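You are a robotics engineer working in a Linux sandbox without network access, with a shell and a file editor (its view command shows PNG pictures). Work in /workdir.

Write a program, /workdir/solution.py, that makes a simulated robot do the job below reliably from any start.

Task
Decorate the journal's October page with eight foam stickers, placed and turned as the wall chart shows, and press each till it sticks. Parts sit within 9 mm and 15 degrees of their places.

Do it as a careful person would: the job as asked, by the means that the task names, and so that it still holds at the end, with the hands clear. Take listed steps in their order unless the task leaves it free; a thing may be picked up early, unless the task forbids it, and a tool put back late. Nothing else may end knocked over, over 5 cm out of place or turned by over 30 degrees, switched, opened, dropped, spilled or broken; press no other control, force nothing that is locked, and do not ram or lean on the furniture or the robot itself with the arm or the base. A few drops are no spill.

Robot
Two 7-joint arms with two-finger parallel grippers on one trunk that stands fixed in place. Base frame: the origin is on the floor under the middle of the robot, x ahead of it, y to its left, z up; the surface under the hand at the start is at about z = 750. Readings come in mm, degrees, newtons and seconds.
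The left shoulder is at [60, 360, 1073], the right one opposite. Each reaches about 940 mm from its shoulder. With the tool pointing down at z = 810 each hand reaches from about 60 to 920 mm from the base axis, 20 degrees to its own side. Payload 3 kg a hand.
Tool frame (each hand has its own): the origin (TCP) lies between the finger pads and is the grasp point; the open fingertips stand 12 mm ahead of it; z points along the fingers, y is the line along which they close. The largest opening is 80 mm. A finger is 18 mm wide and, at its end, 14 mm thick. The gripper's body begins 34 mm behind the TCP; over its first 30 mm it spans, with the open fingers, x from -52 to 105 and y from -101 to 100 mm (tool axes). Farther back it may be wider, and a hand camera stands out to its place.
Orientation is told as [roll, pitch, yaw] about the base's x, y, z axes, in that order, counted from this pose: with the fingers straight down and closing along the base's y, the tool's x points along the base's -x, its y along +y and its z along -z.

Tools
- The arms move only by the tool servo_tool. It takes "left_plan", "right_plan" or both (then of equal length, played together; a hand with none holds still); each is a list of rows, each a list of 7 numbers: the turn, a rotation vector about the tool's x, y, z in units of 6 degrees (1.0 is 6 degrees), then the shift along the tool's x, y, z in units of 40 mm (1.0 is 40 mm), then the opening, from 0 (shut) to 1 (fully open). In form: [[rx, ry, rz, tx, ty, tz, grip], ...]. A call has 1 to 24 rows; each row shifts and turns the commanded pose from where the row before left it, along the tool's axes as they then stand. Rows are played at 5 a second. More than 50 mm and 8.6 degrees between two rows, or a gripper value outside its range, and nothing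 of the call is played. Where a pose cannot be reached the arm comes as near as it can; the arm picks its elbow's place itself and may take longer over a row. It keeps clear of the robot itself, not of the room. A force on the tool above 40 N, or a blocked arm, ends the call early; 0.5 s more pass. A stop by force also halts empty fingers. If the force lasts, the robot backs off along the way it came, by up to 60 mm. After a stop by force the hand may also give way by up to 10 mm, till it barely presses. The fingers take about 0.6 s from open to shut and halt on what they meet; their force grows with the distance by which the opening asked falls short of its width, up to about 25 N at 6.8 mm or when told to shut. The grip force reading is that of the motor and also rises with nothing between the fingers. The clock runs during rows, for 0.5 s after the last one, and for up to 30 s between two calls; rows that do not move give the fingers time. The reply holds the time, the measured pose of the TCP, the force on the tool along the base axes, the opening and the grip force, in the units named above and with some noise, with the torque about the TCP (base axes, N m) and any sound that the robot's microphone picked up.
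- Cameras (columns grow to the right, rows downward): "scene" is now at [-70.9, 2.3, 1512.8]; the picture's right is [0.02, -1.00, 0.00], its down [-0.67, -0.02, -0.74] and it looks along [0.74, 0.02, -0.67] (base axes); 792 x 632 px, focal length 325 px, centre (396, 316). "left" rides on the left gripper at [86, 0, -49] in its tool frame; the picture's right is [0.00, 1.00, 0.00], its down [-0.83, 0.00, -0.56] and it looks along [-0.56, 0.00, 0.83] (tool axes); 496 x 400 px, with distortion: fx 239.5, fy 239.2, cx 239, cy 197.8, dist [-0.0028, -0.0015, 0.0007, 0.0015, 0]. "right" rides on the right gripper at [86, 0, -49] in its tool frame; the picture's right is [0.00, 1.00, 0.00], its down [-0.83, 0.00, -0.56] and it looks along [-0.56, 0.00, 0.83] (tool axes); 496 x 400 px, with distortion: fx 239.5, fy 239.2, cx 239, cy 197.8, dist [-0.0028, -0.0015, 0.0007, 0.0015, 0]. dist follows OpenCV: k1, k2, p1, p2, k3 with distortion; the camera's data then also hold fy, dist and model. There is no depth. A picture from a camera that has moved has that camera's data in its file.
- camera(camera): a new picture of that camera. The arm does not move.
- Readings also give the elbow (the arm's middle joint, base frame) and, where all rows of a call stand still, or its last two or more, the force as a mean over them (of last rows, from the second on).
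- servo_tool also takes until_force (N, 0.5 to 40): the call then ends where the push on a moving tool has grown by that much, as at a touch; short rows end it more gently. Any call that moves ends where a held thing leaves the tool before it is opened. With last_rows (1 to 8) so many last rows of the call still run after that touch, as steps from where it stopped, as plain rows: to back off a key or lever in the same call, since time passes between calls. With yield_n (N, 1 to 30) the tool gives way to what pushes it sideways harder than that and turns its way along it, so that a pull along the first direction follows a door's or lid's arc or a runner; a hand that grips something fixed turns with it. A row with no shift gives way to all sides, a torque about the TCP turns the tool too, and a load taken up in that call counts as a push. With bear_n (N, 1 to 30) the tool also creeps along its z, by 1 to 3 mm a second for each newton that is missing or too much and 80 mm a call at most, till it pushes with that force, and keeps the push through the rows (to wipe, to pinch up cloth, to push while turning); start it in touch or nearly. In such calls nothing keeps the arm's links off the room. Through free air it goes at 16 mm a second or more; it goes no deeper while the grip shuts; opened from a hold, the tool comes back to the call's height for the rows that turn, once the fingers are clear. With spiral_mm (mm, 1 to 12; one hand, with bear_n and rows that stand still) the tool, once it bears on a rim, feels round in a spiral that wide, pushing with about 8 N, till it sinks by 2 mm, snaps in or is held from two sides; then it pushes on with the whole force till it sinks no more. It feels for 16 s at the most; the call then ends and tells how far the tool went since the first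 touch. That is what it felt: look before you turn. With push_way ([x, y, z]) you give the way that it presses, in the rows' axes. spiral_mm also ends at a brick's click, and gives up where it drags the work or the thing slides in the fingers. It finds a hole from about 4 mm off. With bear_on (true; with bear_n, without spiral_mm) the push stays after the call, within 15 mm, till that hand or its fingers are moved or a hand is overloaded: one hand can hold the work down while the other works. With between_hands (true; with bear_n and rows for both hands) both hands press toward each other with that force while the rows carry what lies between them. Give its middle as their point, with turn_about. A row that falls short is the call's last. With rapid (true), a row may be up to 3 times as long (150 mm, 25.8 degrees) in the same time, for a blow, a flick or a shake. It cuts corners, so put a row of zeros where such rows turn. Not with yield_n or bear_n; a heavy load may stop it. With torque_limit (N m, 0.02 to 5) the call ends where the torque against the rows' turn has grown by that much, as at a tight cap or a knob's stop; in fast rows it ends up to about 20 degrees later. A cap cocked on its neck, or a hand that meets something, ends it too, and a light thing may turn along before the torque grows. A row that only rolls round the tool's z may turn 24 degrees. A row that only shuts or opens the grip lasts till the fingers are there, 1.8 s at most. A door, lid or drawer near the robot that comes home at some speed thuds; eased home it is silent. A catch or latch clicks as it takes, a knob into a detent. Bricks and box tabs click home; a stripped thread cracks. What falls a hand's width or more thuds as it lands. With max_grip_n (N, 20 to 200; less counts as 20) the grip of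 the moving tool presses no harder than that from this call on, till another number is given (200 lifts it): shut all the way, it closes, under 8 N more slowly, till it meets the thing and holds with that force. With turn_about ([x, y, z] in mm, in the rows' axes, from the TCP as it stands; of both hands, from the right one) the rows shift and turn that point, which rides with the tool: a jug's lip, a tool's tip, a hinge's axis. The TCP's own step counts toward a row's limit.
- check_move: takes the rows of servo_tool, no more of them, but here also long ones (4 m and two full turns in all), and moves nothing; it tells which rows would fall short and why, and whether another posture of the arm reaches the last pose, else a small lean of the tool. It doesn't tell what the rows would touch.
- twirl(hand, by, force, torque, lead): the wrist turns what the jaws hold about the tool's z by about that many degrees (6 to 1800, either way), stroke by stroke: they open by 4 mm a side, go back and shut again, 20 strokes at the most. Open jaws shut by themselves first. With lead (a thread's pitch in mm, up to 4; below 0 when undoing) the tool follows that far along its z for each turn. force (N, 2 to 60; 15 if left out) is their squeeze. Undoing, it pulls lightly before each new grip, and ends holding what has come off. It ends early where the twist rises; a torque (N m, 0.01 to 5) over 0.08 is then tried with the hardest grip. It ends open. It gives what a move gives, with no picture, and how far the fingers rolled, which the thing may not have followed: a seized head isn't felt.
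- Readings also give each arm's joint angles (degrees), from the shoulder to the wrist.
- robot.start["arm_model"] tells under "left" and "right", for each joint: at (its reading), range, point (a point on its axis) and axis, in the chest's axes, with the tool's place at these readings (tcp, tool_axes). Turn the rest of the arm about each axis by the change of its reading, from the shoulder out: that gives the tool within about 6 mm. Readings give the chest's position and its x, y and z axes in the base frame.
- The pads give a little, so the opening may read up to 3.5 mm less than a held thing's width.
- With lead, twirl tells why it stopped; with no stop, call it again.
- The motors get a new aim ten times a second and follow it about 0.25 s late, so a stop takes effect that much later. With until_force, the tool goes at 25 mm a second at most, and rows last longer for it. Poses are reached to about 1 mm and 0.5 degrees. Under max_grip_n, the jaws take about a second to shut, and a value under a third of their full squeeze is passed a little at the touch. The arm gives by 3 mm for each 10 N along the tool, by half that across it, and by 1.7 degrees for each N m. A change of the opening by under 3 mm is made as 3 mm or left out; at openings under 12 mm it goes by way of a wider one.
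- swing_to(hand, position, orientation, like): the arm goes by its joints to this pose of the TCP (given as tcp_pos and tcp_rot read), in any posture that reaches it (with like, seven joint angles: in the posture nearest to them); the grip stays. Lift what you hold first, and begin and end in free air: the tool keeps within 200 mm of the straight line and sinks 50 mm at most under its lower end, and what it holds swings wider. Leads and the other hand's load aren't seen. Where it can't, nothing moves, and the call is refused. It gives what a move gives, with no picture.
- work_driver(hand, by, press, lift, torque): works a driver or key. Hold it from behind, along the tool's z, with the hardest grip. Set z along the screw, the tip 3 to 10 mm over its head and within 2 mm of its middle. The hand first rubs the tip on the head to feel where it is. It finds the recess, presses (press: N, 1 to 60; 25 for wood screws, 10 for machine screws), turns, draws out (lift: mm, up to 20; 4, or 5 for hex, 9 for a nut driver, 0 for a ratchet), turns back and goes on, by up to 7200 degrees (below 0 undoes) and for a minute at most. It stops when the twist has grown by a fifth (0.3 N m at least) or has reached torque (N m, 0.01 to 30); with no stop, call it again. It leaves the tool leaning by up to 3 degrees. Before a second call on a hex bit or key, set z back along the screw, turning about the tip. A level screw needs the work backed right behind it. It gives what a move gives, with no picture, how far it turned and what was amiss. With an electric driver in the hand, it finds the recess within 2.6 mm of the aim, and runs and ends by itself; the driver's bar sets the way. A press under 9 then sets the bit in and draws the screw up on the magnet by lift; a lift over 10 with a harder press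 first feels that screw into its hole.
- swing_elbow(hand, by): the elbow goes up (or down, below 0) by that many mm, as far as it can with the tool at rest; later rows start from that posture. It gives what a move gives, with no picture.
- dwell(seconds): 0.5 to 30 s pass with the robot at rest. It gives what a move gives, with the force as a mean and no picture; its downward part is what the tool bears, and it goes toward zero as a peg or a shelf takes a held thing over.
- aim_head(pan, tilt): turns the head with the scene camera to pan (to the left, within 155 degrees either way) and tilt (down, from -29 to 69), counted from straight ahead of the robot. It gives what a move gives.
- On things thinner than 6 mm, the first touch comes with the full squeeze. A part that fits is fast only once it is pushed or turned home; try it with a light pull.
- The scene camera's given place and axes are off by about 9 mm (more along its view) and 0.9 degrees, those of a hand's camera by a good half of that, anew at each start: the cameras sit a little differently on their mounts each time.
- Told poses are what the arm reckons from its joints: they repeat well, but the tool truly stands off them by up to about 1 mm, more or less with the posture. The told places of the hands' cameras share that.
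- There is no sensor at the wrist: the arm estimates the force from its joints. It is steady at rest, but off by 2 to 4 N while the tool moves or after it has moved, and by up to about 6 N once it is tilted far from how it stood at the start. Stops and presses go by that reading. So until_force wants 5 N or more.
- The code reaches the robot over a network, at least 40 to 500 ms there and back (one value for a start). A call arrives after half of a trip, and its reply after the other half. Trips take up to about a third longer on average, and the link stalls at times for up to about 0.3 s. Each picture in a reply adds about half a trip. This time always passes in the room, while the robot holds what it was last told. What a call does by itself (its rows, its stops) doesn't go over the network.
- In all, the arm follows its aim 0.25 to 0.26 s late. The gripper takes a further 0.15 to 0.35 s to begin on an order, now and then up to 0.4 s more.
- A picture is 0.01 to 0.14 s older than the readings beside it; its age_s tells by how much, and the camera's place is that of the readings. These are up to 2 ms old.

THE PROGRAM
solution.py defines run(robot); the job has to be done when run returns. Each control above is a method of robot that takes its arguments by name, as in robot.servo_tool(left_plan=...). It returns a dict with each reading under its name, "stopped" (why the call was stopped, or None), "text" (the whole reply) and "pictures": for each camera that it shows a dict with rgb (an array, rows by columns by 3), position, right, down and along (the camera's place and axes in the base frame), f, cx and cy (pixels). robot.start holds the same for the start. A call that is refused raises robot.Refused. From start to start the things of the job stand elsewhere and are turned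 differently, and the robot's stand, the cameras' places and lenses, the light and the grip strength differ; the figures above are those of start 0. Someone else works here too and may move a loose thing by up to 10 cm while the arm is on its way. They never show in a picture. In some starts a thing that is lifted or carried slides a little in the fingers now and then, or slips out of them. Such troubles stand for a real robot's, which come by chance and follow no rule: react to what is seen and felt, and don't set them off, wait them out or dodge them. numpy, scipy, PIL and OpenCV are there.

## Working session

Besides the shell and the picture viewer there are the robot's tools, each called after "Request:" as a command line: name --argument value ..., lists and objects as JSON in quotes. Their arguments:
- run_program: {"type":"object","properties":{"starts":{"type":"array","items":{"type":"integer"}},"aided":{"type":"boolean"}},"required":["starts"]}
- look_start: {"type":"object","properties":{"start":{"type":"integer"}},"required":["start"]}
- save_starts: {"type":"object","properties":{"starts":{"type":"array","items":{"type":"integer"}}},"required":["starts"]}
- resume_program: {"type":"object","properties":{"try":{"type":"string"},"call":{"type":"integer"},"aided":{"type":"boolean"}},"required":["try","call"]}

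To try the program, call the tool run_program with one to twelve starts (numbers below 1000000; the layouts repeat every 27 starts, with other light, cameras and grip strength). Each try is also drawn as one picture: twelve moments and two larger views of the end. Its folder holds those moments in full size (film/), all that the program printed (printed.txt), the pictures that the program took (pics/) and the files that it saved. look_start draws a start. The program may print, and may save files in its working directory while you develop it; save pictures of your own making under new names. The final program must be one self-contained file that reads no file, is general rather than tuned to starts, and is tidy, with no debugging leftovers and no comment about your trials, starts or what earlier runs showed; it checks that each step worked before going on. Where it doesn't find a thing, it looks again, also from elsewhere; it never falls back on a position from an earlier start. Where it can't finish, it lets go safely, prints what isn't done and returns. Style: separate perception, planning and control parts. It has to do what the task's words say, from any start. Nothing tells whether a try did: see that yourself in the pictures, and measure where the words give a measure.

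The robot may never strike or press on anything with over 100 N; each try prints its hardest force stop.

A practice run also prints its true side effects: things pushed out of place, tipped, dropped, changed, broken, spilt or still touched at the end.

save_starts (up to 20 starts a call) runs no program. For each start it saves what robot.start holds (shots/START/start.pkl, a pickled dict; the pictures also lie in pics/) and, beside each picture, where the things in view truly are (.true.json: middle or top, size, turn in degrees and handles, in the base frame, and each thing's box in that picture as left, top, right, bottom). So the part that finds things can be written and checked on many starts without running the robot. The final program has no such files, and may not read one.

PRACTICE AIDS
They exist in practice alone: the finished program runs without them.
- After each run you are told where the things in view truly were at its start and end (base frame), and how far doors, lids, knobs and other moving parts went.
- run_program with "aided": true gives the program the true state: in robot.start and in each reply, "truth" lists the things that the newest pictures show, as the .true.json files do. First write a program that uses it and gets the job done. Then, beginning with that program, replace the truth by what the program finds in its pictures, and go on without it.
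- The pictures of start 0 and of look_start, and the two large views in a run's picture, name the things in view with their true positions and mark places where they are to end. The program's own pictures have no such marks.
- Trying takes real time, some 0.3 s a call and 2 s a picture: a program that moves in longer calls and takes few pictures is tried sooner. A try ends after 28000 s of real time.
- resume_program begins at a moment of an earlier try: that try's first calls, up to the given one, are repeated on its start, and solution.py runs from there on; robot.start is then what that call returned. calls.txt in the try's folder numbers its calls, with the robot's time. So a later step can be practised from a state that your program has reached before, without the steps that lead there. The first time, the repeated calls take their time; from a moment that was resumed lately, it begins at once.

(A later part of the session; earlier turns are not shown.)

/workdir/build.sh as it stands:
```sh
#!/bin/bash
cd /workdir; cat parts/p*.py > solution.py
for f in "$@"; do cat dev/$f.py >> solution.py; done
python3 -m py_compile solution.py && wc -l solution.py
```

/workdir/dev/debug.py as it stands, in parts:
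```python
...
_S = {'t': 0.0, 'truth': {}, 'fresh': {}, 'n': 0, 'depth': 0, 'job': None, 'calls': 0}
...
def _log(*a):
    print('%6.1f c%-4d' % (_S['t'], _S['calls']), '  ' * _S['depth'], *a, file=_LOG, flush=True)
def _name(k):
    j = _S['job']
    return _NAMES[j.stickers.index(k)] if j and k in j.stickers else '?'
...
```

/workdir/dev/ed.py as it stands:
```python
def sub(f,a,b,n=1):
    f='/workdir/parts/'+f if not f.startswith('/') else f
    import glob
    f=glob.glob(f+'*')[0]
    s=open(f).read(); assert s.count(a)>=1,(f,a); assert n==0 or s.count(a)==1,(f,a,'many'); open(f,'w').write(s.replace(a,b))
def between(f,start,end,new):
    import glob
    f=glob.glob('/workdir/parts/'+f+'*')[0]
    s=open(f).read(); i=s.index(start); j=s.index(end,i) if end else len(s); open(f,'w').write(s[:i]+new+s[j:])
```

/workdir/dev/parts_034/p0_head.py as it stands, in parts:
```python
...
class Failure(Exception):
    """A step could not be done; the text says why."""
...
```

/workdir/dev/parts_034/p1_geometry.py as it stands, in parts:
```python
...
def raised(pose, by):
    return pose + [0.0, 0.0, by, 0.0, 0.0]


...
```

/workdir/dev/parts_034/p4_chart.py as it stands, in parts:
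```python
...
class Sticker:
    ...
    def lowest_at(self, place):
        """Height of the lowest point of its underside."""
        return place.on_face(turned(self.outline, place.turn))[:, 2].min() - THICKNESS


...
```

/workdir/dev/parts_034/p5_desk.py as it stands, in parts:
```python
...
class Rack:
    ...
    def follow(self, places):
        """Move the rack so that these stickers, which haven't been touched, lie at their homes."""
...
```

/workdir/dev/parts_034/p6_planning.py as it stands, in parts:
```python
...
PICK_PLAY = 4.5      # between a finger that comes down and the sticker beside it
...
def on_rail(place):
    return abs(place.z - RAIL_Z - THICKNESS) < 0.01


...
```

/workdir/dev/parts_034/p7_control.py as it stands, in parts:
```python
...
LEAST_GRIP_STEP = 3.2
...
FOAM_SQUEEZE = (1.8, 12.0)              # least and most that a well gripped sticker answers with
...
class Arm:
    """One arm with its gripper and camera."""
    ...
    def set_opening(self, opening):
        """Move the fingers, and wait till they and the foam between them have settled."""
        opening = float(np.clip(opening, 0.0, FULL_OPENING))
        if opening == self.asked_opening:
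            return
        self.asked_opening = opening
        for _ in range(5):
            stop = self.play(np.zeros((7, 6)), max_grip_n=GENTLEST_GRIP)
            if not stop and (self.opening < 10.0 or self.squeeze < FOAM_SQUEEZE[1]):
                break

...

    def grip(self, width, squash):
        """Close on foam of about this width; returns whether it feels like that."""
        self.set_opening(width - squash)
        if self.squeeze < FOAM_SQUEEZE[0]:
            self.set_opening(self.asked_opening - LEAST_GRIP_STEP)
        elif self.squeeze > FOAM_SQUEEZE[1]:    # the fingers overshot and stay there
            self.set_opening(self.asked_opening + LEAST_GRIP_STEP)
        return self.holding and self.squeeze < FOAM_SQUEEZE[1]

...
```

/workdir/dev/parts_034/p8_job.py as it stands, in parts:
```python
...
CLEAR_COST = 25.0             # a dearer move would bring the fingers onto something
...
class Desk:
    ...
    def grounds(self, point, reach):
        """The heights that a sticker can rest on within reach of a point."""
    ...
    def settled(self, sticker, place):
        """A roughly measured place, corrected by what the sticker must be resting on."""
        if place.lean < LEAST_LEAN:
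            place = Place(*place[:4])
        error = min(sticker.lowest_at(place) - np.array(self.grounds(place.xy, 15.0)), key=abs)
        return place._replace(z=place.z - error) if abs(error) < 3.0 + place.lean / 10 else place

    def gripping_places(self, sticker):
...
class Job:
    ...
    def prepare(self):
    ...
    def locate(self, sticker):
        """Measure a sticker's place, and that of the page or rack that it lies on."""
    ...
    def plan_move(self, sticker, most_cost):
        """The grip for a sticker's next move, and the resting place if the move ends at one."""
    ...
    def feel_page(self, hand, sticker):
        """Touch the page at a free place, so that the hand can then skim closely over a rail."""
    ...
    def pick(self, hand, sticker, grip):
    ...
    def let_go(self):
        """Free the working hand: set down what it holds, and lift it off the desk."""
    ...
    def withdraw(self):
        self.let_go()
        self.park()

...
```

```bash
cd /workdir && cat > /tmp/e.py <<'E'
exec(open('/workdir/dev/ed.py').read())
sub('p7','''        """Move the fingers, and wait till they and the foam between them have settled."""
''','''        """Move the fingers, and wait till they are there."""
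''')
sub('p7','''    def grip(self, width, squash):
        """Close on foam of about this width; returns whether it feels like that."""
        self.set_opening(width - squash)
        if self.squeeze < FOAM_SQUEEZE[0]:
            self.set_opening(self.asked_opening - LEAST_GRIP_STEP)
        elif self.squeeze > FOAM_SQUEEZE[1]:    # the fingers overshot and stay there
            self.set_opening(self.asked_opening + LEAST_GRIP_STEP)
''','''    def squeeze_to(self, opening):
        """On thin foam the fingers overshoot and come back, maybe several times: wait that out."""
        self.set_opening(opening)
        readings = [(self.opening, self.squeeze)]
        for _ in range(10):
            if self.play(np.zeros((2, 6))):
                readings = []
            readings.append((self.opening, self.squeeze))
            if len(readings) >= 3 and np.ptp(readings[-3:], axis=0).max() < 1.5:
                break

    def grip(self, width, squash):
        """Close on foam of about this width; returns whether it feels like that."""
        self.squeeze_to(width - squash)
        if self.squeeze < FOAM_SQUEEZE[0]:
            self.squeeze_to(self.asked_opening - LEAST_GRIP_STEP)
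        elif self.squeeze > FOAM_SQUEEZE[1]:    # the fingers overshot and stay there
            self.squeeze_to(self.asked_opening + LEAST_GRIP_STEP)
''')
sub('p8','''        error = min(sticker.lowest_at(place) - np.array(self.grounds(place.xy, 15.0)), key=abs)
        return place._replace(z=place.z - error) if abs(error) < 3.0 + place.lean / 10 else place
''','''        errors = sticker.lowest_at(place) - np.array(self.grounds(place.xy, 15.0))
        error = min(errors, key=abs)
        resting = abs(error) < 3.0 + place.lean / 10 or errors.max() < 0.0
        return place._replace(z=place.z - error) if resting else place
''')
E
python3 /tmp/e.py; cat >> dev/debug.py <<'E'
_sq = Arm.squeeze_to
def _sq2(self, opening):
    series, play = [], Arm.play
    def tap(s, steps, **o):
        r = play(s, steps, **o); series.append('%s%.1f/%.1f' % ('!' if r else '', s.opening, s.squeeze)); return r
    Arm.play = tap
    try: _sq(self, opening)
    finally: Arm.play = play
    _log('squeeze_to %.1f:' % opening, *series)
Arm.squeeze_to = _sq2
E
cat > dev/e21.py <<'E'

def run(robot):
    job = Job(robot); job.prepare(); desk = job.desk; out = open('fin.txt', 'w')
    for k in job.stickers:
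        for rep in range(3):
            try:
                job.locate(k)
                if not on_rail(desk.places[k]): break
                (_, hand, grip), rest = job.plan_move(k, CLEAR_COST)
                if not (grip.depth or job.arms[hand].touches): job.feel_page(hand, k)
                arm = job.pick(hand, k, grip); down = arm.pose; sq = arm.squeeze
                arm.follow([raised(arm.pose, 12.0 + grip.depth)], pace=4.0)
                if not arm.holding: raise Failure('lost at lift')
                arm.follow([raised(down, 0.3)], pace=4.0)
                arm.set_opening(grip.span + 2 * PICK_PLAY); arm.follow([raised(arm.pose, 25.0)], pace=8.0)
                job.lost.discard(k)
                print(_name(k)[:6], 't%.0f' % _S['t'], 'ok', sq, file=out, flush=True)
            except Failure as e:
                print(_name(k)[:6], 't%.0f' % _S['t'], 'FAIL', e, file=out, flush=True); job.let_go()
    job.withdraw()
E
./build.sh debug e21
```

```text
2383 solution.py
```

Request:
run_program --starts '[4002,4000,3011,4011]' --aided true

```text
start 4002: the program ran to its end; ended at 912 s after 455 calls; force stops 0; side effects: none; picture: runs/038_start4002/film.png
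truly, at the start (base frame, mm): foam ice cream sticker middle [851.0, -66.0, 780.0], turned -83.0 degrees; foam donut sticker middle [716.0, -27.0, 780.0], turned -83.0 degrees; foam ice lolly sticker middle [776.0, -20.0, 780.0], turned -83.0 degrees; foam macaron sticker middle [843.0, -11.0, 780.0], turned -83.0 degrees; foam cupcake sticker middle [731.0, -138.0, 780.0], turned -83.0 degrees; foam cheesecake sticker middle [783.0, -75.0, 780.0], turned -83.0 degrees; foam chocolate cake sticker middle [790.0, -131.0, 780.0], turned -83.0 degrees; foam strawberry sticker middle [723.0, -83.0, 780.0], turned -83.0 degrees; grey fineliner cap middle [704.0, 147.0, 879.0], turned 170.0 degrees; pink highlighter cap middle [675.0, 135.0, 866.0], turned 77.0 degrees; magenta gel pen cap middle [658.0, 103.0, 885.0], turned 67.0 degrees; thermal printer design dial middle [629.0, -252.0, 807.0], turned to -0.0 degrees (shut -45.0, open 45.0); black fineliner cap middle [669.0, 79.0, 879.0], turned 64.0 degrees; mint highlighter cap middle [728.0, 125.0, 866.0], turned 119.0 degrees; print key middle [627.0, -280.0, 802.0], slid to -0.0 (shut 0.0, open 2.0); thermal printer power switch middle [625.0, -299.0, 805.0], slid to 0.0 (shut 0.0, open 10.0)
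truly, at the end (base frame, mm): foam ice cream sticker middle [872.0, -67.0, 767.0], turned -79.0 degrees; foam donut sticker middle [717.0, -25.0, 780.0], turned -93.0 degrees; foam ice lolly sticker middle [778.0, -18.0, 780.0], turned -74.0 degrees; foam macaron sticker middle [841.0, -12.0, 780.0], turned -75.0 degrees; foam cupcake sticker middle [734.0, -136.0, 780.0], turned -95.0 degrees; foam cheesecake sticker middle [787.0, -73.0, 780.0], turned -84.0 degrees; foam chocolate cake sticker middle [793.0, -130.0, 780.0], turned -82.0 degrees; foam strawberry sticker middle [725.0, -83.0, 780.0], turned -82.0 degrees; donut sticker middle [606.0, 541.0, 759.0], turned -94.0 degrees; washi tape roll middle [535.0, 618.0, 757.0], turned -20.0 degrees; sticker pack middle [633.0, 509.0, 757.0], turned -94.0 degrees; sticker book cover middle [570.0, 495.0, 757.0], turned to -0.0 degrees (shut 0.0, open 175.0); macaron sticker middle [563.0, 479.0, 761.0], turned -91.0 degrees; ice cream sticker middle [617.0, 486.0, 758.0], turned -94.0 degrees; sticker book middle [570.0, 495.0, 753.0], turned -94.0 degrees; gold tassel middle [503.0, 495.0, 751.0], turned -70.0 degrees
truly, parts that move: thermal printer design dial turns from -45 (shut) to 45 (open) degrees: -0 at the start, -0 to -0 on the way, -0 at the end; print key slides from 0 (shut) to 2 (open) mm: -0 at the start, -0 to -0 on the way, -0 at the end; thermal printer power switch slides from 0 (shut) to 10 (open) mm: 0 at the start, 0 to 0 on the way, 0 at the end; sticker sheet fold turns from 0 (shut) to 70 (open) degrees: 0 at the start, 0 to 0 on the way, 0 at the end; sticker pack end flap turns from 0 (shut) to 178 (open) degrees: -0 at the start, -0 to -0 on the way, -0 at the end; sticker sheet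 fold turns from 0 (shut) to 70 (open) degrees: 0 at the start, 0 to 0 on the way, 0 at the end; sticker sheet fold turns from 0 (shut) to 70 (open) degrees: -0 at the start, -0 to -0 on the way, -0 at the end; thermal printer lid turns from 0 (shut) to 105 (open) degrees: -0 at the start, -0 to -0 on the way, -0 at the end

start 4000: the program ran to its end; ended at 905 s after 480 calls; force stops 0; side effects: none; picture: runs/038_start4000/film.png
truly, at the start (base frame, mm): foam ice cream sticker middle [828.0, -135.0, 780.0], turned -86.0 degrees; foam donut sticker middle [696.0, -89.0, 780.0], turned -86.0 degrees; foam ice lolly sticker middle [756.0, -84.0, 780.0], turned -86.0 degrees; foam macaron sticker middle [823.0, -79.0, 780.0], turned -86.0 degrees; foam cupcake sticker middle [704.0, -201.0, 780.0], turned -86.0 degrees; foam cheesecake sticker middle [760.0, -140.0, 780.0], turned -86.0 degrees; foam chocolate cake sticker middle [764.0, -196.0, 780.0], turned -86.0 degrees; foam strawberry sticker middle [700.0, -145.0, 780.0], turned -86.0 degrees; magenta gel pen cap middle [658.0, 53.0, 885.0], turned 67.0 degrees; pink highlighter cap middle [675.0, 85.0, 866.0], turned 77.0 degrees; black fineliner cap middle [669.0, 29.0, 879.0], turned 64.0 degrees; grey fineliner cap middle [704.0, 97.0, 879.0], turned 170.0 degrees; blue fineliner cap middle [693.0, 18.0, 879.0], turned 82.0 degrees; mint highlighter cap middle [728.0, 75.0, 866.0], turned 119.0 degrees; magenta gel pen middle [668.0, 54.0, 827.0], turned 67.0 degrees; lilac highlighter cap middle [724.0, 35.0, 866.0], turned 78.0 degrees
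truly, at the end (base frame, mm): foam ice cream sticker middle [828.0, -136.0, 780.0], turned -84.0 degrees; foam donut sticker middle [696.0, -88.0, 780.0], turned -91.0 degrees; foam ice lolly sticker middle [757.0, -84.0, 780.0], turned -87.0 degrees; foam macaron sticker middle [823.0, -81.0, 780.0], turned -85.0 degrees; foam cupcake sticker middle [704.0, -200.0, 780.0], turned -84.0 degrees; foam cheesecake sticker middle [761.0, -141.0, 780.0], turned -90.0 degrees; foam chocolate cake sticker middle [765.0, -194.0, 780.0], turned -85.0 degrees; foam strawberry sticker middle [699.0, -144.0, 780.0], turned -86.0 degrees; washi tape roll middle [535.0, 568.0, 757.0], turned -20.0 degrees; cupcake sticker middle [558.0, 498.0, 762.0], turned -94.0 degrees; donut sticker middle [606.0, 491.0, 759.0], turned -94.0 degrees; cheesecake sticker middle [557.0, 468.0, 762.0], turned -94.0 degrees; star sticker sheet middle [600.0, 640.0, 750.0], turned -97.0 degrees; sticker sheet fold middle [572.0, 463.0, 761.0], turned to 0.0 degrees (shut 0.0, open 70.0); sticker pack end flap middle [535.0, 466.0, 764.0], turned to -0.0 degrees (shut 0.0, open 178.0); sticker sheet fold middle [541.0, 465.0, 762.0], turned to -0.0 degrees (shut 0.0, open 70.0)
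truly, parts that move: sticker sheet fold turns from 0 (shut) to 70 (open) degrees: 0 at the start, 0 to 0 on the way, 0 at the end; sticker pack end flap turns from 0 (shut) to 178 (open) degrees: -0 at the start, -0 to -0 on the way, -0 at the end; sticker sheet fold turns from 0 (shut) to 70 (open) degrees: -0 at the start, -0 to -0 on the way, -0 at the end; thermal printer power switch slides from 0 (shut) to 10 (open) mm: 0 at the start, 0 to 0 on the way, 0 at the end; print key slides from 0 (shut) to 2 (open) mm: -0 at the start, -0 to -0 on the way, -0 at the end; thermal printer lid turns from 0 (shut) to 105 (open) degrees: -0 at the start, -0 to -0 on the way, -0 at the end; thermal printer design dial turns from -45 (shut) to 45 (open) degrees: -0 at the start, -0 to -0 on the way, -0 at the end; october page turns from 0 (shut) to 178 (open) degrees: -0 at the start, -0 to -0 on the way, -0 at the end

start 3011: the program ran to its end; ended at 984 s after 431 calls; force stops 0; side effects: none; picture: runs/038_start3011/film.png
truly, at the start (base frame, mm): foam ice cream sticker middle [851.0, 14.0, 780.0], turned -89.0 degrees; foam donut sticker middle [721.0, 67.0, 780.0], turned -89.0 degrees; foam ice lolly sticker middle [781.0, 68.0, 780.0], turned -89.0 degrees; foam macaron sticker middle [849.0, 69.0, 780.0], turned -89.0 degrees; foam cupcake sticker middle [724.0, -45.0, 780.0], turned -89.0 degrees; foam cheesecake sticker middle [783.0, 12.0, 780.0], turned -89.0 degrees; foam chocolate cake sticker middle [784.0, -44.0, 780.0], turned -89.0 degrees; foam strawberry sticker middle [723.0, 11.0, 780.0], turned -89.0 degrees; magenta gel pen cap middle [658.0, 203.0, 885.0], turned 67.0 degrees; pink highlighter cap middle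 [675.0, 235.0, 866.0], turned 77.0 degrees; grey fineliner cap middle [704.0, 247.0, 879.0], turned 170.0 degrees; black fineliner cap middle [669.0, 179.0, 879.0], turned 64.0 degrees; blue fineliner cap middle [693.0, 168.0, 879.0], turned 82.0 degrees; mint highlighter cap middle [728.0, 225.0, 866.0], turned 119.0 degrees; lilac highlighter cap middle [724.0, 185.0, 866.0], turned 78.0 degrees; magenta gel pen middle [668.0, 204.0, 827.0], turned 67.0 degrees
truly, at the end (base frame, mm): foam ice cream sticker middle [882.0, 11.0, 759.0], turned -71.0 degrees; foam donut sticker middle [721.0, 67.0, 780.0], turned -89.0 degrees; foam ice lolly sticker middle [781.0, 69.0, 780.0], turned -89.0 degrees; foam macaron sticker middle [849.0, 71.0, 780.0], turned -88.0 degrees; foam cupcake sticker middle [724.0, -44.0, 780.0], turned -88.0 degrees; foam cheesecake sticker middle [783.0, 11.0, 780.0], turned -94.0 degrees; foam chocolate cake sticker middle [785.0, -38.0, 780.0], turned -85.0 degrees; foam strawberry sticker middle [720.0, 10.0, 780.0], turned -88.0 degrees; macaron sticker middle [563.0, 579.0, 761.0], turned -91.0 degrees; cheesecake sticker middle [557.0, 618.0, 762.0], turned -94.0 degrees; ice cream sticker middle [617.0, 586.0, 758.0], turned -94.0 degrees; sticker book cover middle [570.0, 595.0, 757.0], turned to -0.0 degrees (shut 0.0, open 175.0); tracker page fold middle [606.0, 522.0, 759.0], turned to 0.9 degrees (shut 0.0, open 60.0); sticker book middle [570.0, 595.0, 753.0], turned -94.0 degrees; sticker pack middle [633.0, 609.0, 757.0], turned -94.0 degrees; cupcake sticker middle [558.0, 648.0, 762.0], turned -94.0 degrees
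truly, parts that move: thermal printer power switch slides from 0 (shut) to 10 (open) mm: 0 at the start, 0 to 0 on the way, 0 at the end; thermal printer design dial turns from -45 (shut) to 45 (open) degrees: -0 at the start, -0 to -0 on the way, -0 at the end; print key slides from 0 (shut) to 2 (open) mm: -0 at the start, -0 to -0 on the way, -0 at the end; sticker book cover turns from 0 (shut) to 175 (open) degrees: -0 at the start, -0 to -0 on the way, -0 at the end; tracker page fold turns from 0 (shut) to 60 (open) degrees: 0.9 at the start, 0.9 to 0.9 on the way, 0.9 at the end; thermal printer lid turns from 0 (shut) to 105 (open) degrees: -0 at the start, -0 to -0 on the way, -0 at the end; october page turns from 0 (shut) to 178 (open) degrees: -0 at the start, -0 to -0 on the way, -0 at the end; tracker page turns from 0 (shut) to 124 (open) degrees: -0.3 at the start, -0.3 to -0.3 on the way, -0.3 at the end

start 4011: the program ran to its end; ended at 877 s after 449 calls; force stops 0; side effects: none; picture: runs/038_start4011/film.png
truly, at the start (base frame, mm): foam ice cream sticker middle [854.0, -70.0, 780.0], turned -84.0 degrees; foam donut sticker middle [720.0, -28.0, 780.0], turned -84.0 degrees; foam ice lolly sticker middle [780.0, -21.0, 780.0], turned -84.0 degrees; foam macaron sticker middle [847.0, -14.0, 780.0], turned -84.0 degrees; foam cupcake sticker middle [732.0, -139.0, 780.0], turned -84.0 degrees; foam cheesecake sticker middle [786.0, -77.0, 780.0], turned -84.0 degrees; foam chocolate cake sticker middle [791.0, -133.0, 780.0], turned -84.0 degrees; foam strawberry sticker middle [726.0, -83.0, 780.0], turned -84.0 degrees; grey fineliner cap middle [704.0, 147.0, 879.0], turned 170.0 degrees; pink highlighter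 cap middle [675.0, 135.0, 866.0], turned 77.0 degrees; magenta gel pen cap middle [658.0, 103.0, 885.0], turned 67.0 degrees; black fineliner cap middle [669.0, 79.0, 879.0], turned 64.0 degrees; mint highlighter cap middle [728.0, 125.0, 866.0], turned 119.0 degrees; thermal printer design dial middle [629.0, -252.0, 807.0], turned to -0.0 degrees (shut -45.0, open 45.0); blue fineliner cap middle [693.0, 68.0, 879.0], turned 82.0 degrees; tracker page fold middle [606.0, 317.0, 764.0], turned to 0.0 degrees (shut 0.0, open 60.0)
truly, at the end (base frame, mm): foam ice cream sticker middle [884.0, -71.0, 766.0], turned -80.0 degrees; foam donut sticker middle [731.0, -27.0, 780.0], turned -85.0 degrees; foam ice lolly sticker middle [789.0, -21.0, 780.0], turned -82.0 degrees; foam macaron sticker middle [855.0, -15.0, 780.0], turned -84.0 degrees; foam cupcake sticker middle [739.0, -138.0, 780.0], turned -85.0 degrees; foam cheesecake sticker middle [792.0, -74.0, 780.0], turned -84.0 degrees; foam chocolate cake sticker middle [800.0, -132.0, 780.0], turned -83.0 degrees; foam strawberry sticker middle [733.0, -82.0, 780.0], turned -84.0 degrees; cupcake sticker middle [558.0, 548.0, 762.0], turned -94.0 degrees; donut sticker middle [606.0, 541.0, 759.0], turned -94.0 degrees; cheesecake sticker middle [557.0, 518.0, 762.0], turned -94.0 degrees; clear sticker sheet middle [618.0, 510.0, 758.0], turned -94.0 degrees; washi tape roll middle [535.0, 618.0, 757.0], turned -20.0 degrees; chocolate cake sticker middle [646.0, 540.0, 757.0], turned -94.0 degrees; sticker book cover middle [570.0, 495.0, 757.0], turned to -0.0 degrees (shut 0.0, open 175.0); sticker pack middle [633.0, 509.0, 757.0], turned -94.0 degrees
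truly, parts that move: thermal printer design dial turns from -45 (shut) to 45 (open) degrees: -0 at the start, -0 to -0 on the way, -0 at the end; tracker page fold turns from 0 (shut) to 60 (open) degrees: 0 at the start, 0 to 0 on the way, 0 at the end; sticker sheet fold turns from 0 (shut) to 70 (open) degrees: 0 at the start, 0 to 0 on the way, 0 at the end; sticker pack end flap turns from 0 (shut) to 178 (open) degrees: -0 at the start, -0 to -0 on the way, -0 at the end; sticker sheet fold turns from 0 (shut) to 70 (open) degrees: -0 at the start, -0 to -0 on the way, -0 at the end; thermal printer power switch slides from 0 (shut) to 10 (open) mm: 0 at the start, 0 to 0 on the way, 0 at the end; sticker sheet fold turns from 0 (shut) to 70 (open) degrees: 0 at the start, 0 to 0 on the way, 0 at the end; print key slides from 0 (shut) to 2 (open) mm: -0 at the start, -0 to -0 on the way, -0 at the end
```

```bash
cd /workdir; ls runs | tail -5; for d in runs/038_*; do echo == $d; cat $d/fin.txt; done
```

```text
037_start4002
038_start3011
038_start4000
038_start4002
038_start4011
== runs/038_start3011
ice cr t121 ok 3.6
donut t186 ok 7.4
donut t222 ok 7.2
donut t258 ok 7.0
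ice lo t302 ok 5.1
ice lo t337 ok 5.9
ice lo t372 ok 5.5
macaro t408 ok 10.1
macaro t442 ok 8.4
macaro t475 ok 10.8
strawb t513 ok 4.7
strawb t552 ok 4.4
strawb t587 ok 4.8
cupcak t623 ok 6.8
cupcak t659 ok 7.5
cupcak t696 ok 4.6
cheese t755 ok 4.7
cheese t793 ok 5.5
cheese t832 ok 5.5
chocol t887 ok 8.3
chocol t937 ok 2.9
chocol t968 FAIL the fingers didn't get hold of it
== runs/038_start4000
ice cr t107 ok 2.1
ice cr t145 ok 3.1
ice cr t178 ok 2.3
donut t208 ok 5.8
donut t239 ok 3.8
donut t270 ok 4.4
ice lo t302 ok 4.4
ice lo t334 ok 4.8
ice lo t364 ok 4.4
macaro t399 ok 4.3
macaro t432 ok 5.4
macaro t468 ok 4.9
strawb t499 ok 6.1
strawb t530 ok 5.9
strawb t564 ok 4.1
cupcak t594 ok 5.9
cupcak t624 ok 3.6
cupcak t654 ok 2.8
cheese t706 ok 5.2
cheese t738 FAIL the fingers didn't get hold of it
cheese t783 ok 4.8
chocol t813 ok 7.0
chocol t854 ok 2.2
chocol t894 ok 2.3
== runs/038_start4002
ice cr t102 ok 3.0
ice cr t138 ok 2.1
ice cr t172 FAIL the fingers didn't get hold of it
donut t207 ok 2.9
donut t238 ok 3.1
donut t269 ok 4.3
ice lo t301 ok 3.7
ice lo t332 ok 4.0
ice lo t364 ok 3.8
macaro t402 ok 7.8
macaro t442 ok 5.9
macaro t478 FAIL the fingers didn't get hold of it
strawb t528 ok 2.9
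strawb t561 ok 2.8
strawb t594 ok 2.7
cupcak t637 ok 3.1
cupcak t665 ok 3.3
cupcak t694 ok 3.7
cheese t747 ok 4.1
cheese t774 ok 4.7
cheese t802 ok 4.3
chocol t844 ok 1.9
chocol t872 ok 5.2
chocol t902 ok 4.9
== runs/038_start4011
ice cr t119 ok 2.7
ice cr t153 ok 2.4
ice cr t186 ok 2.6
donut t216 ok 4.2
donut t246 ok 4.2
donut t276 ok 4.7
ice lo t305 ok 3.5
ice lo t334 ok 3.5
ice lo t363 ok 3.4
macaro t398 ok 6.9
macaro t438 ok 5.6
macaro t471 ok 6.9
strawb t517 ok 4.3
strawb t549 ok 4.6
strawb t579 ok 3.8
cupcak t624 ok 3.7
cupcak t651 ok 2.9
cupcak t678 ok 4.8
cheese t728 ok 4.3
cheese t756 ok 4.2
cheese t784 ok 4.1
chocol t813 ok 5.0
chocol t840 ok 5.5
chocol t867 ok 3.1
```

```bash
cd /workdir; cat parts/p7*; cat dev/e21* 2>/dev/null; cat build.sh
```

```text
# ---------------------------------------------------------------------------------------------
# Control
# ---------------------------------------------------------------------------------------------

ROWS_PER_CALL = 24
ROW_MM, ROW_DEGREES = 40.0, 6.0         # the units of a row
UPRIGHT = np.diag([-1.0, 1.0, -1.0])    # tool axes at zero roll, pitch and yaw
DOWN = np.array([0.0, 0.0, -1.0])
STROKE_PACE = 36.0
LEAST_GRIP_STEP = 3.2
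GENTLEST_GRIP = 20.0
FOAM_SQUEEZE = (1.8, 12.0)              # least and most that a well gripped sticker answers with
MOST_STIFFNESS = 3.2                    # N per mm, of the arm on foam


class Arm:
    """One arm with its gripper and camera."""

    def __init__(self, robot, hand):
        self.robot, self.hand = robot, hand
        self.mount = np.zeros(4)
        self.biases = [np.zeros(3)]     # of the TCP's readings, against the camera's told places
        self.touches = []               # how far above their reckoned heights surfaces were met
        self.trail = []                 # the poses at which the last moves ended
        self.pose = np.zeros(5)
        self.note(robot.start)
        self.asked_opening = min(self.opening, FULL_OPENING)

    def note(self, reply):
        def reading(name):
            return reply[f"{self.hand}_{name}"]

        turn = Rotation.from_euler("xyz", reading("tcp_rot"), degrees=True)
        self.axes = turn.as_matrix() @ UPRIGHT
        yaw = self.pose[3] + wrapped(bearing(self.axes[:2, 1]) - 90.0 - self.pose[3])
        tilt = np.degrees(np.arctan2(self.axes[2, 0], -self.axes[2, 2]))
        self.tcp_reading = np.array(reading("tcp_pos"))
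        self.pose = np.r_[self.tcp_reading - np.median(self.biases[-5:], 0), yaw, tilt]
        self.joints, self.elbow = np.array(reading("joint angles")), np.array(reading("elbow"))
        self.opening, self.squeeze = reading("grip_width"), reading("grasp_force")
        self.force = np.array(reply.get(f"{self.hand}_mean force", reading("wrist_force")))

    def play(self, steps, **options):
        """Play rows of [turn, shift] with the opening asked; returns why they stopped, or None."""
        for first in range(0, len(steps), ROWS_PER_CALL):
            rows = [[*map(float, step), self.asked_opening / FULL_OPENING]
                    for step in steps[first:first + ROWS_PER_CALL]]
            try:
                reply = self.robot.servo_tool(**{f"{self.hand}_plan": rows}, **options)
            except self.robot.Refused as refusal:
                raise Failure(f"the {self.hand} arm refused a move: {refusal}") from refusal
            self.note(reply)
            self.trail.append(self.pose)
            if reply["stopped"]:
                return reply["stopped"]
        return None

    def steps_through(self, poses):
        points = np.r_[[self.pose[:3]], poses[:, :3]]
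        axes = np.r_[[self.axes], tool_axes(poses)]
        back = axes[:-1].transpose(0, 2, 1)
        turns = Rotation.from_matrix(back @ axes[1:]).as_rotvec(degrees=True)
        shifts = (back @ np.diff(points, axis=0)[..., None])[..., 0]
        return np.c_[turns / ROW_DEGREES, shifts / ROW_MM]

    def follow(self, waypoints, pace=40.0):
        """Go through poses in free air, at so many mm a row, and come to rest at the last."""
        ahead = subdivided([self.pose, *waypoints], pace, 7.0)
        goal, carrying, false_alarms = ahead[-1:], self.holding, 0
        while len(ahead):
            leg = ahead[:ROWS_PER_CALL - 2]
            stop = self.play(np.r_[self.steps_through(leg), np.zeros((2, 6))])
            if not stop:
                ahead = ahead[len(leg):]
                continue
            # Foam that gives in the grip may lose touch with a pad for a moment.
            false_alarms += 1
            if "left the tool" not in stop or self.holding != carrying or false_alarms > 5:
                raise Failure(f"the {self.hand} arm was stopped: {stop}")
            nearest = np.linalg.norm((leg - self.pose) * [1, 1, 1, 5, 5], axis=1).argmin()
            ahead = np.r_[subdivided([self.pose, leg[nearest]], pace, 7.0), ahead[nearest + 1:]]
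        if 1.2 < np.linalg.norm(self.pose - goal) < 8.0:
            self.play(np.r_[self.steps_through(goal), np.zeros((2, 6))])
        if np.linalg.norm(self.pose - goal) > 3.0:
            raise OutOfReach(f"the {self.hand} arm falls short of a pose")

    @property
    def wound_up(self):
        """Whether the upper arm has rolled over, which leaves its joints little room."""
        return abs(self.joints[2]) > 100.0

    def swing_home(self):
        """From near the parked pose, go to it in the posture that leaves the joints most room."""
        try:
            self.note(self.robot.swing_to(
                hand=self.hand, position=PARKED[self.hand][:3].tolist(),
                orientation=[0.0, 0.0, 0.0], like=PARKED_JOINTS))
        except self.robot.Refused as refusal:
            raise OutOfReach(f"the {self.hand} arm refused to swing: {refusal}") from refusal

    def raise_elbow(self):
        """Bring the elbow above the shoulder, so that the forearm comes down steeply."""
        if self.elbow[2] < SHOULDER[self.hand][2] + 100.0:
            try:
                self.note(self.robot.swing_elbow(hand=self.hand, by=300.0))
            except self.robot.Refused as refusal:
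                raise OutOfReach(f"the {self.hand} elbow refused to rise: {refusal}") from refusal
        if self.elbow[2] < SHOULDER[self.hand][2]:
            raise OutOfReach(f"the {self.hand} elbow stays low")

    def shift(self, by, pace, rest=2, **options):
        """Shift the arm's aim, also against a load; returns why it stopped, or None."""
        count = max(1, int(np.ceil(np.linalg.norm(by) / pace)))
        step = np.r_[np.zeros(3), self.axes.T @ by / count / ROW_MM]
        return self.play(np.r_[[step] * count, np.zeros((rest, 6))], **options)

    def set_opening(self, opening):
        """Move the fingers, and wait till they are there."""
        opening = float(np.clip(opening, 0.0, FULL_OPENING))
        if opening == self.asked_opening:
            return
        self.asked_opening = opening
        for _ in range(5):
            stop = self.play(np.zeros((7, 6)), max_grip_n=GENTLEST_GRIP)
            if not stop and (self.opening < 10.0 or self.squeeze < FOAM_SQUEEZE[1]):
                break

    @property
    def holding(self):
        return self.squeeze > 0.9 and self.opening > 10.0

    def squeeze_to(self, opening):
        """On thin foam the fingers overshoot and come back, maybe several times: wait that out."""
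        self.set_opening(opening)
        readings = [(self.opening, self.squeeze)]
        for _ in range(10):
            if self.play(np.zeros((2, 6))):
                readings = []
            readings.append((self.opening, self.squeeze))
            if len(readings) >= 3 and np.ptp(readings[-3:], axis=0).max() < 1.5:
                break

    def grip(self, width, squash):
        """Close on foam of about this width; returns whether it feels like that."""
        self.squeeze_to(width - squash)
        if self.squeeze < FOAM_SQUEEZE[0]:
            self.squeeze_to(self.asked_opening - LEAST_GRIP_STEP)
        elif self.squeeze > FOAM_SQUEEZE[1]:    # the fingers overshot and stay there
            self.squeeze_to(self.asked_opening + LEAST_GRIP_STEP)
        return self.holding and self.squeeze < FOAM_SQUEEZE[1]

    def let_go_moving(self, goal, opening):
        """Open the fingers during a steady stroke to a pose."""
        self.asked_opening = float(min(opening, FULL_OPENING))
        stop = self.shift(goal[:3] - self.pose[:3], STROKE_PACE)
        if stop:
            raise Failure(f"the {self.hand} arm was stopped: {stop}")

    def feel_down(self, pose, above, beyond=0.0):
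        """Lower the hand from so far above a pose to so far beyond it; returns if it touched."""
        self.follow([raised(pose, above + 8.0), raised(pose, above)], pace=12.0)
        for _ in range(3):
            way = DOWN * (self.pose[2] - pose[2] + beyond)
            if not self.shift(way, 1.0, rest=0, until_force=6.0):
                return False
            if self.pose[2] < pose[2] + self.touch_height + 1.0:
                break
        return True

    @property
    def touch_height(self):
        """How far above a surface's reckoned height the fingertips meet it."""
        return float(np.median(self.touches)) if self.touches else 1.0

    def set_down(self, pose, above=4.0):
        """Bring the fingertips onto the surface that a pose has them on, or else to the pose."""
        if not self.feel_down(pose, above, 4.5):
            self.follow([raised(pose, self.touch_height + 0.5)], pace=2.0)
        elif abs(self.pose[2] - pose[2]) < 2.5:
            self.touches.append(self.pose[2] - pose[2])

    def press_down(self, top, force, seconds):
        """Press straight down at a pose that just touches; returns the force that was kept up."""
        self.follow([raised(top, 12.0)])
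        self.follow([raised(top, 2.5)], pace=4.0)
        unloaded, start = self.force[2], self.pose[2]
        step, depth = 2.5, 0.0
        while step > 0.3 and depth < 16.0:
            if self.shift(DOWN * step, 0.8):
                raise Failure("the press was stopped")
            depth += step
            step = min(force - (self.force[2] - unloaded), 0.7 * force) / MOST_STIFFNESS
        if self.play(np.zeros((round(5 * seconds), 6))):
            raise Failure("the press was stopped")
        kept = self.force[2] - unloaded
        self.shift(-DOWN * depth, 0.8, rest=0)
        self.follow([np.r_[self.pose[:2], start + 15.0, self.pose[3:]]], pace=8.0)
        return kept

    def look(self, frames=1):
        """A view from the hand's camera; several frames give one with less grain."""
        shots = [self.robot.camera(camera=self.hand)["pictures"][self.hand] for _ in range(frames)]
        picture = {**shots[-1], "rgb": np.mean([shot["rgb"] for shot in shots], 0)}
        view = View(picture, self.opening, self.mount)
        self.biases.append(self.tcp_reading - view.tcp)
        self.pose[:3] = view.tcp
        return view

def run(robot):
    job = Job(robot); job.prepare(); desk = job.desk; out = open('fin.txt', 'w')
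    for k in job.stickers:
        for rep in range(3):
            try:
                job.locate(k)
                if not on_rail(desk.places[k]): break
                (_, hand, grip), rest = job.plan_move(k, CLEAR_COST)
                if not (grip.depth or job.arms[hand].touches): job.feel_page(hand, k)
                arm = job.pick(hand, k, grip); down = arm.pose; sq = arm.squeeze
                arm.follow([raised(arm.pose, 12.0 + grip.depth)], pace=4.0)
                if not arm.holding: raise Failure('lost at lift')
                arm.follow([raised(down, 0.3)], pace=4.0)
                arm.set_opening(grip.span + 2 * PICK_PLAY); arm.follow([raised(arm.pose, 25.0)], pace=8.0)
                job.lost.discard(k)
                print(_name(k)[:6], 't%.0f' % _S['t'], 'ok', sq, file=out, flush=True)
            except Failure as e:
                print(_name(k)[:6], 't%.0f' % _S['t'], 'FAIL', e, file=out, flush=True); job.let_go()
    job.withdraw()
#!/bin/bash
cd /workdir; cat parts/p*.py > solution.py
for f in "$@"; do cat dev/$f.py >> solution.py; done
python3 -m py_compile solution.py && wc -l solution.py
```

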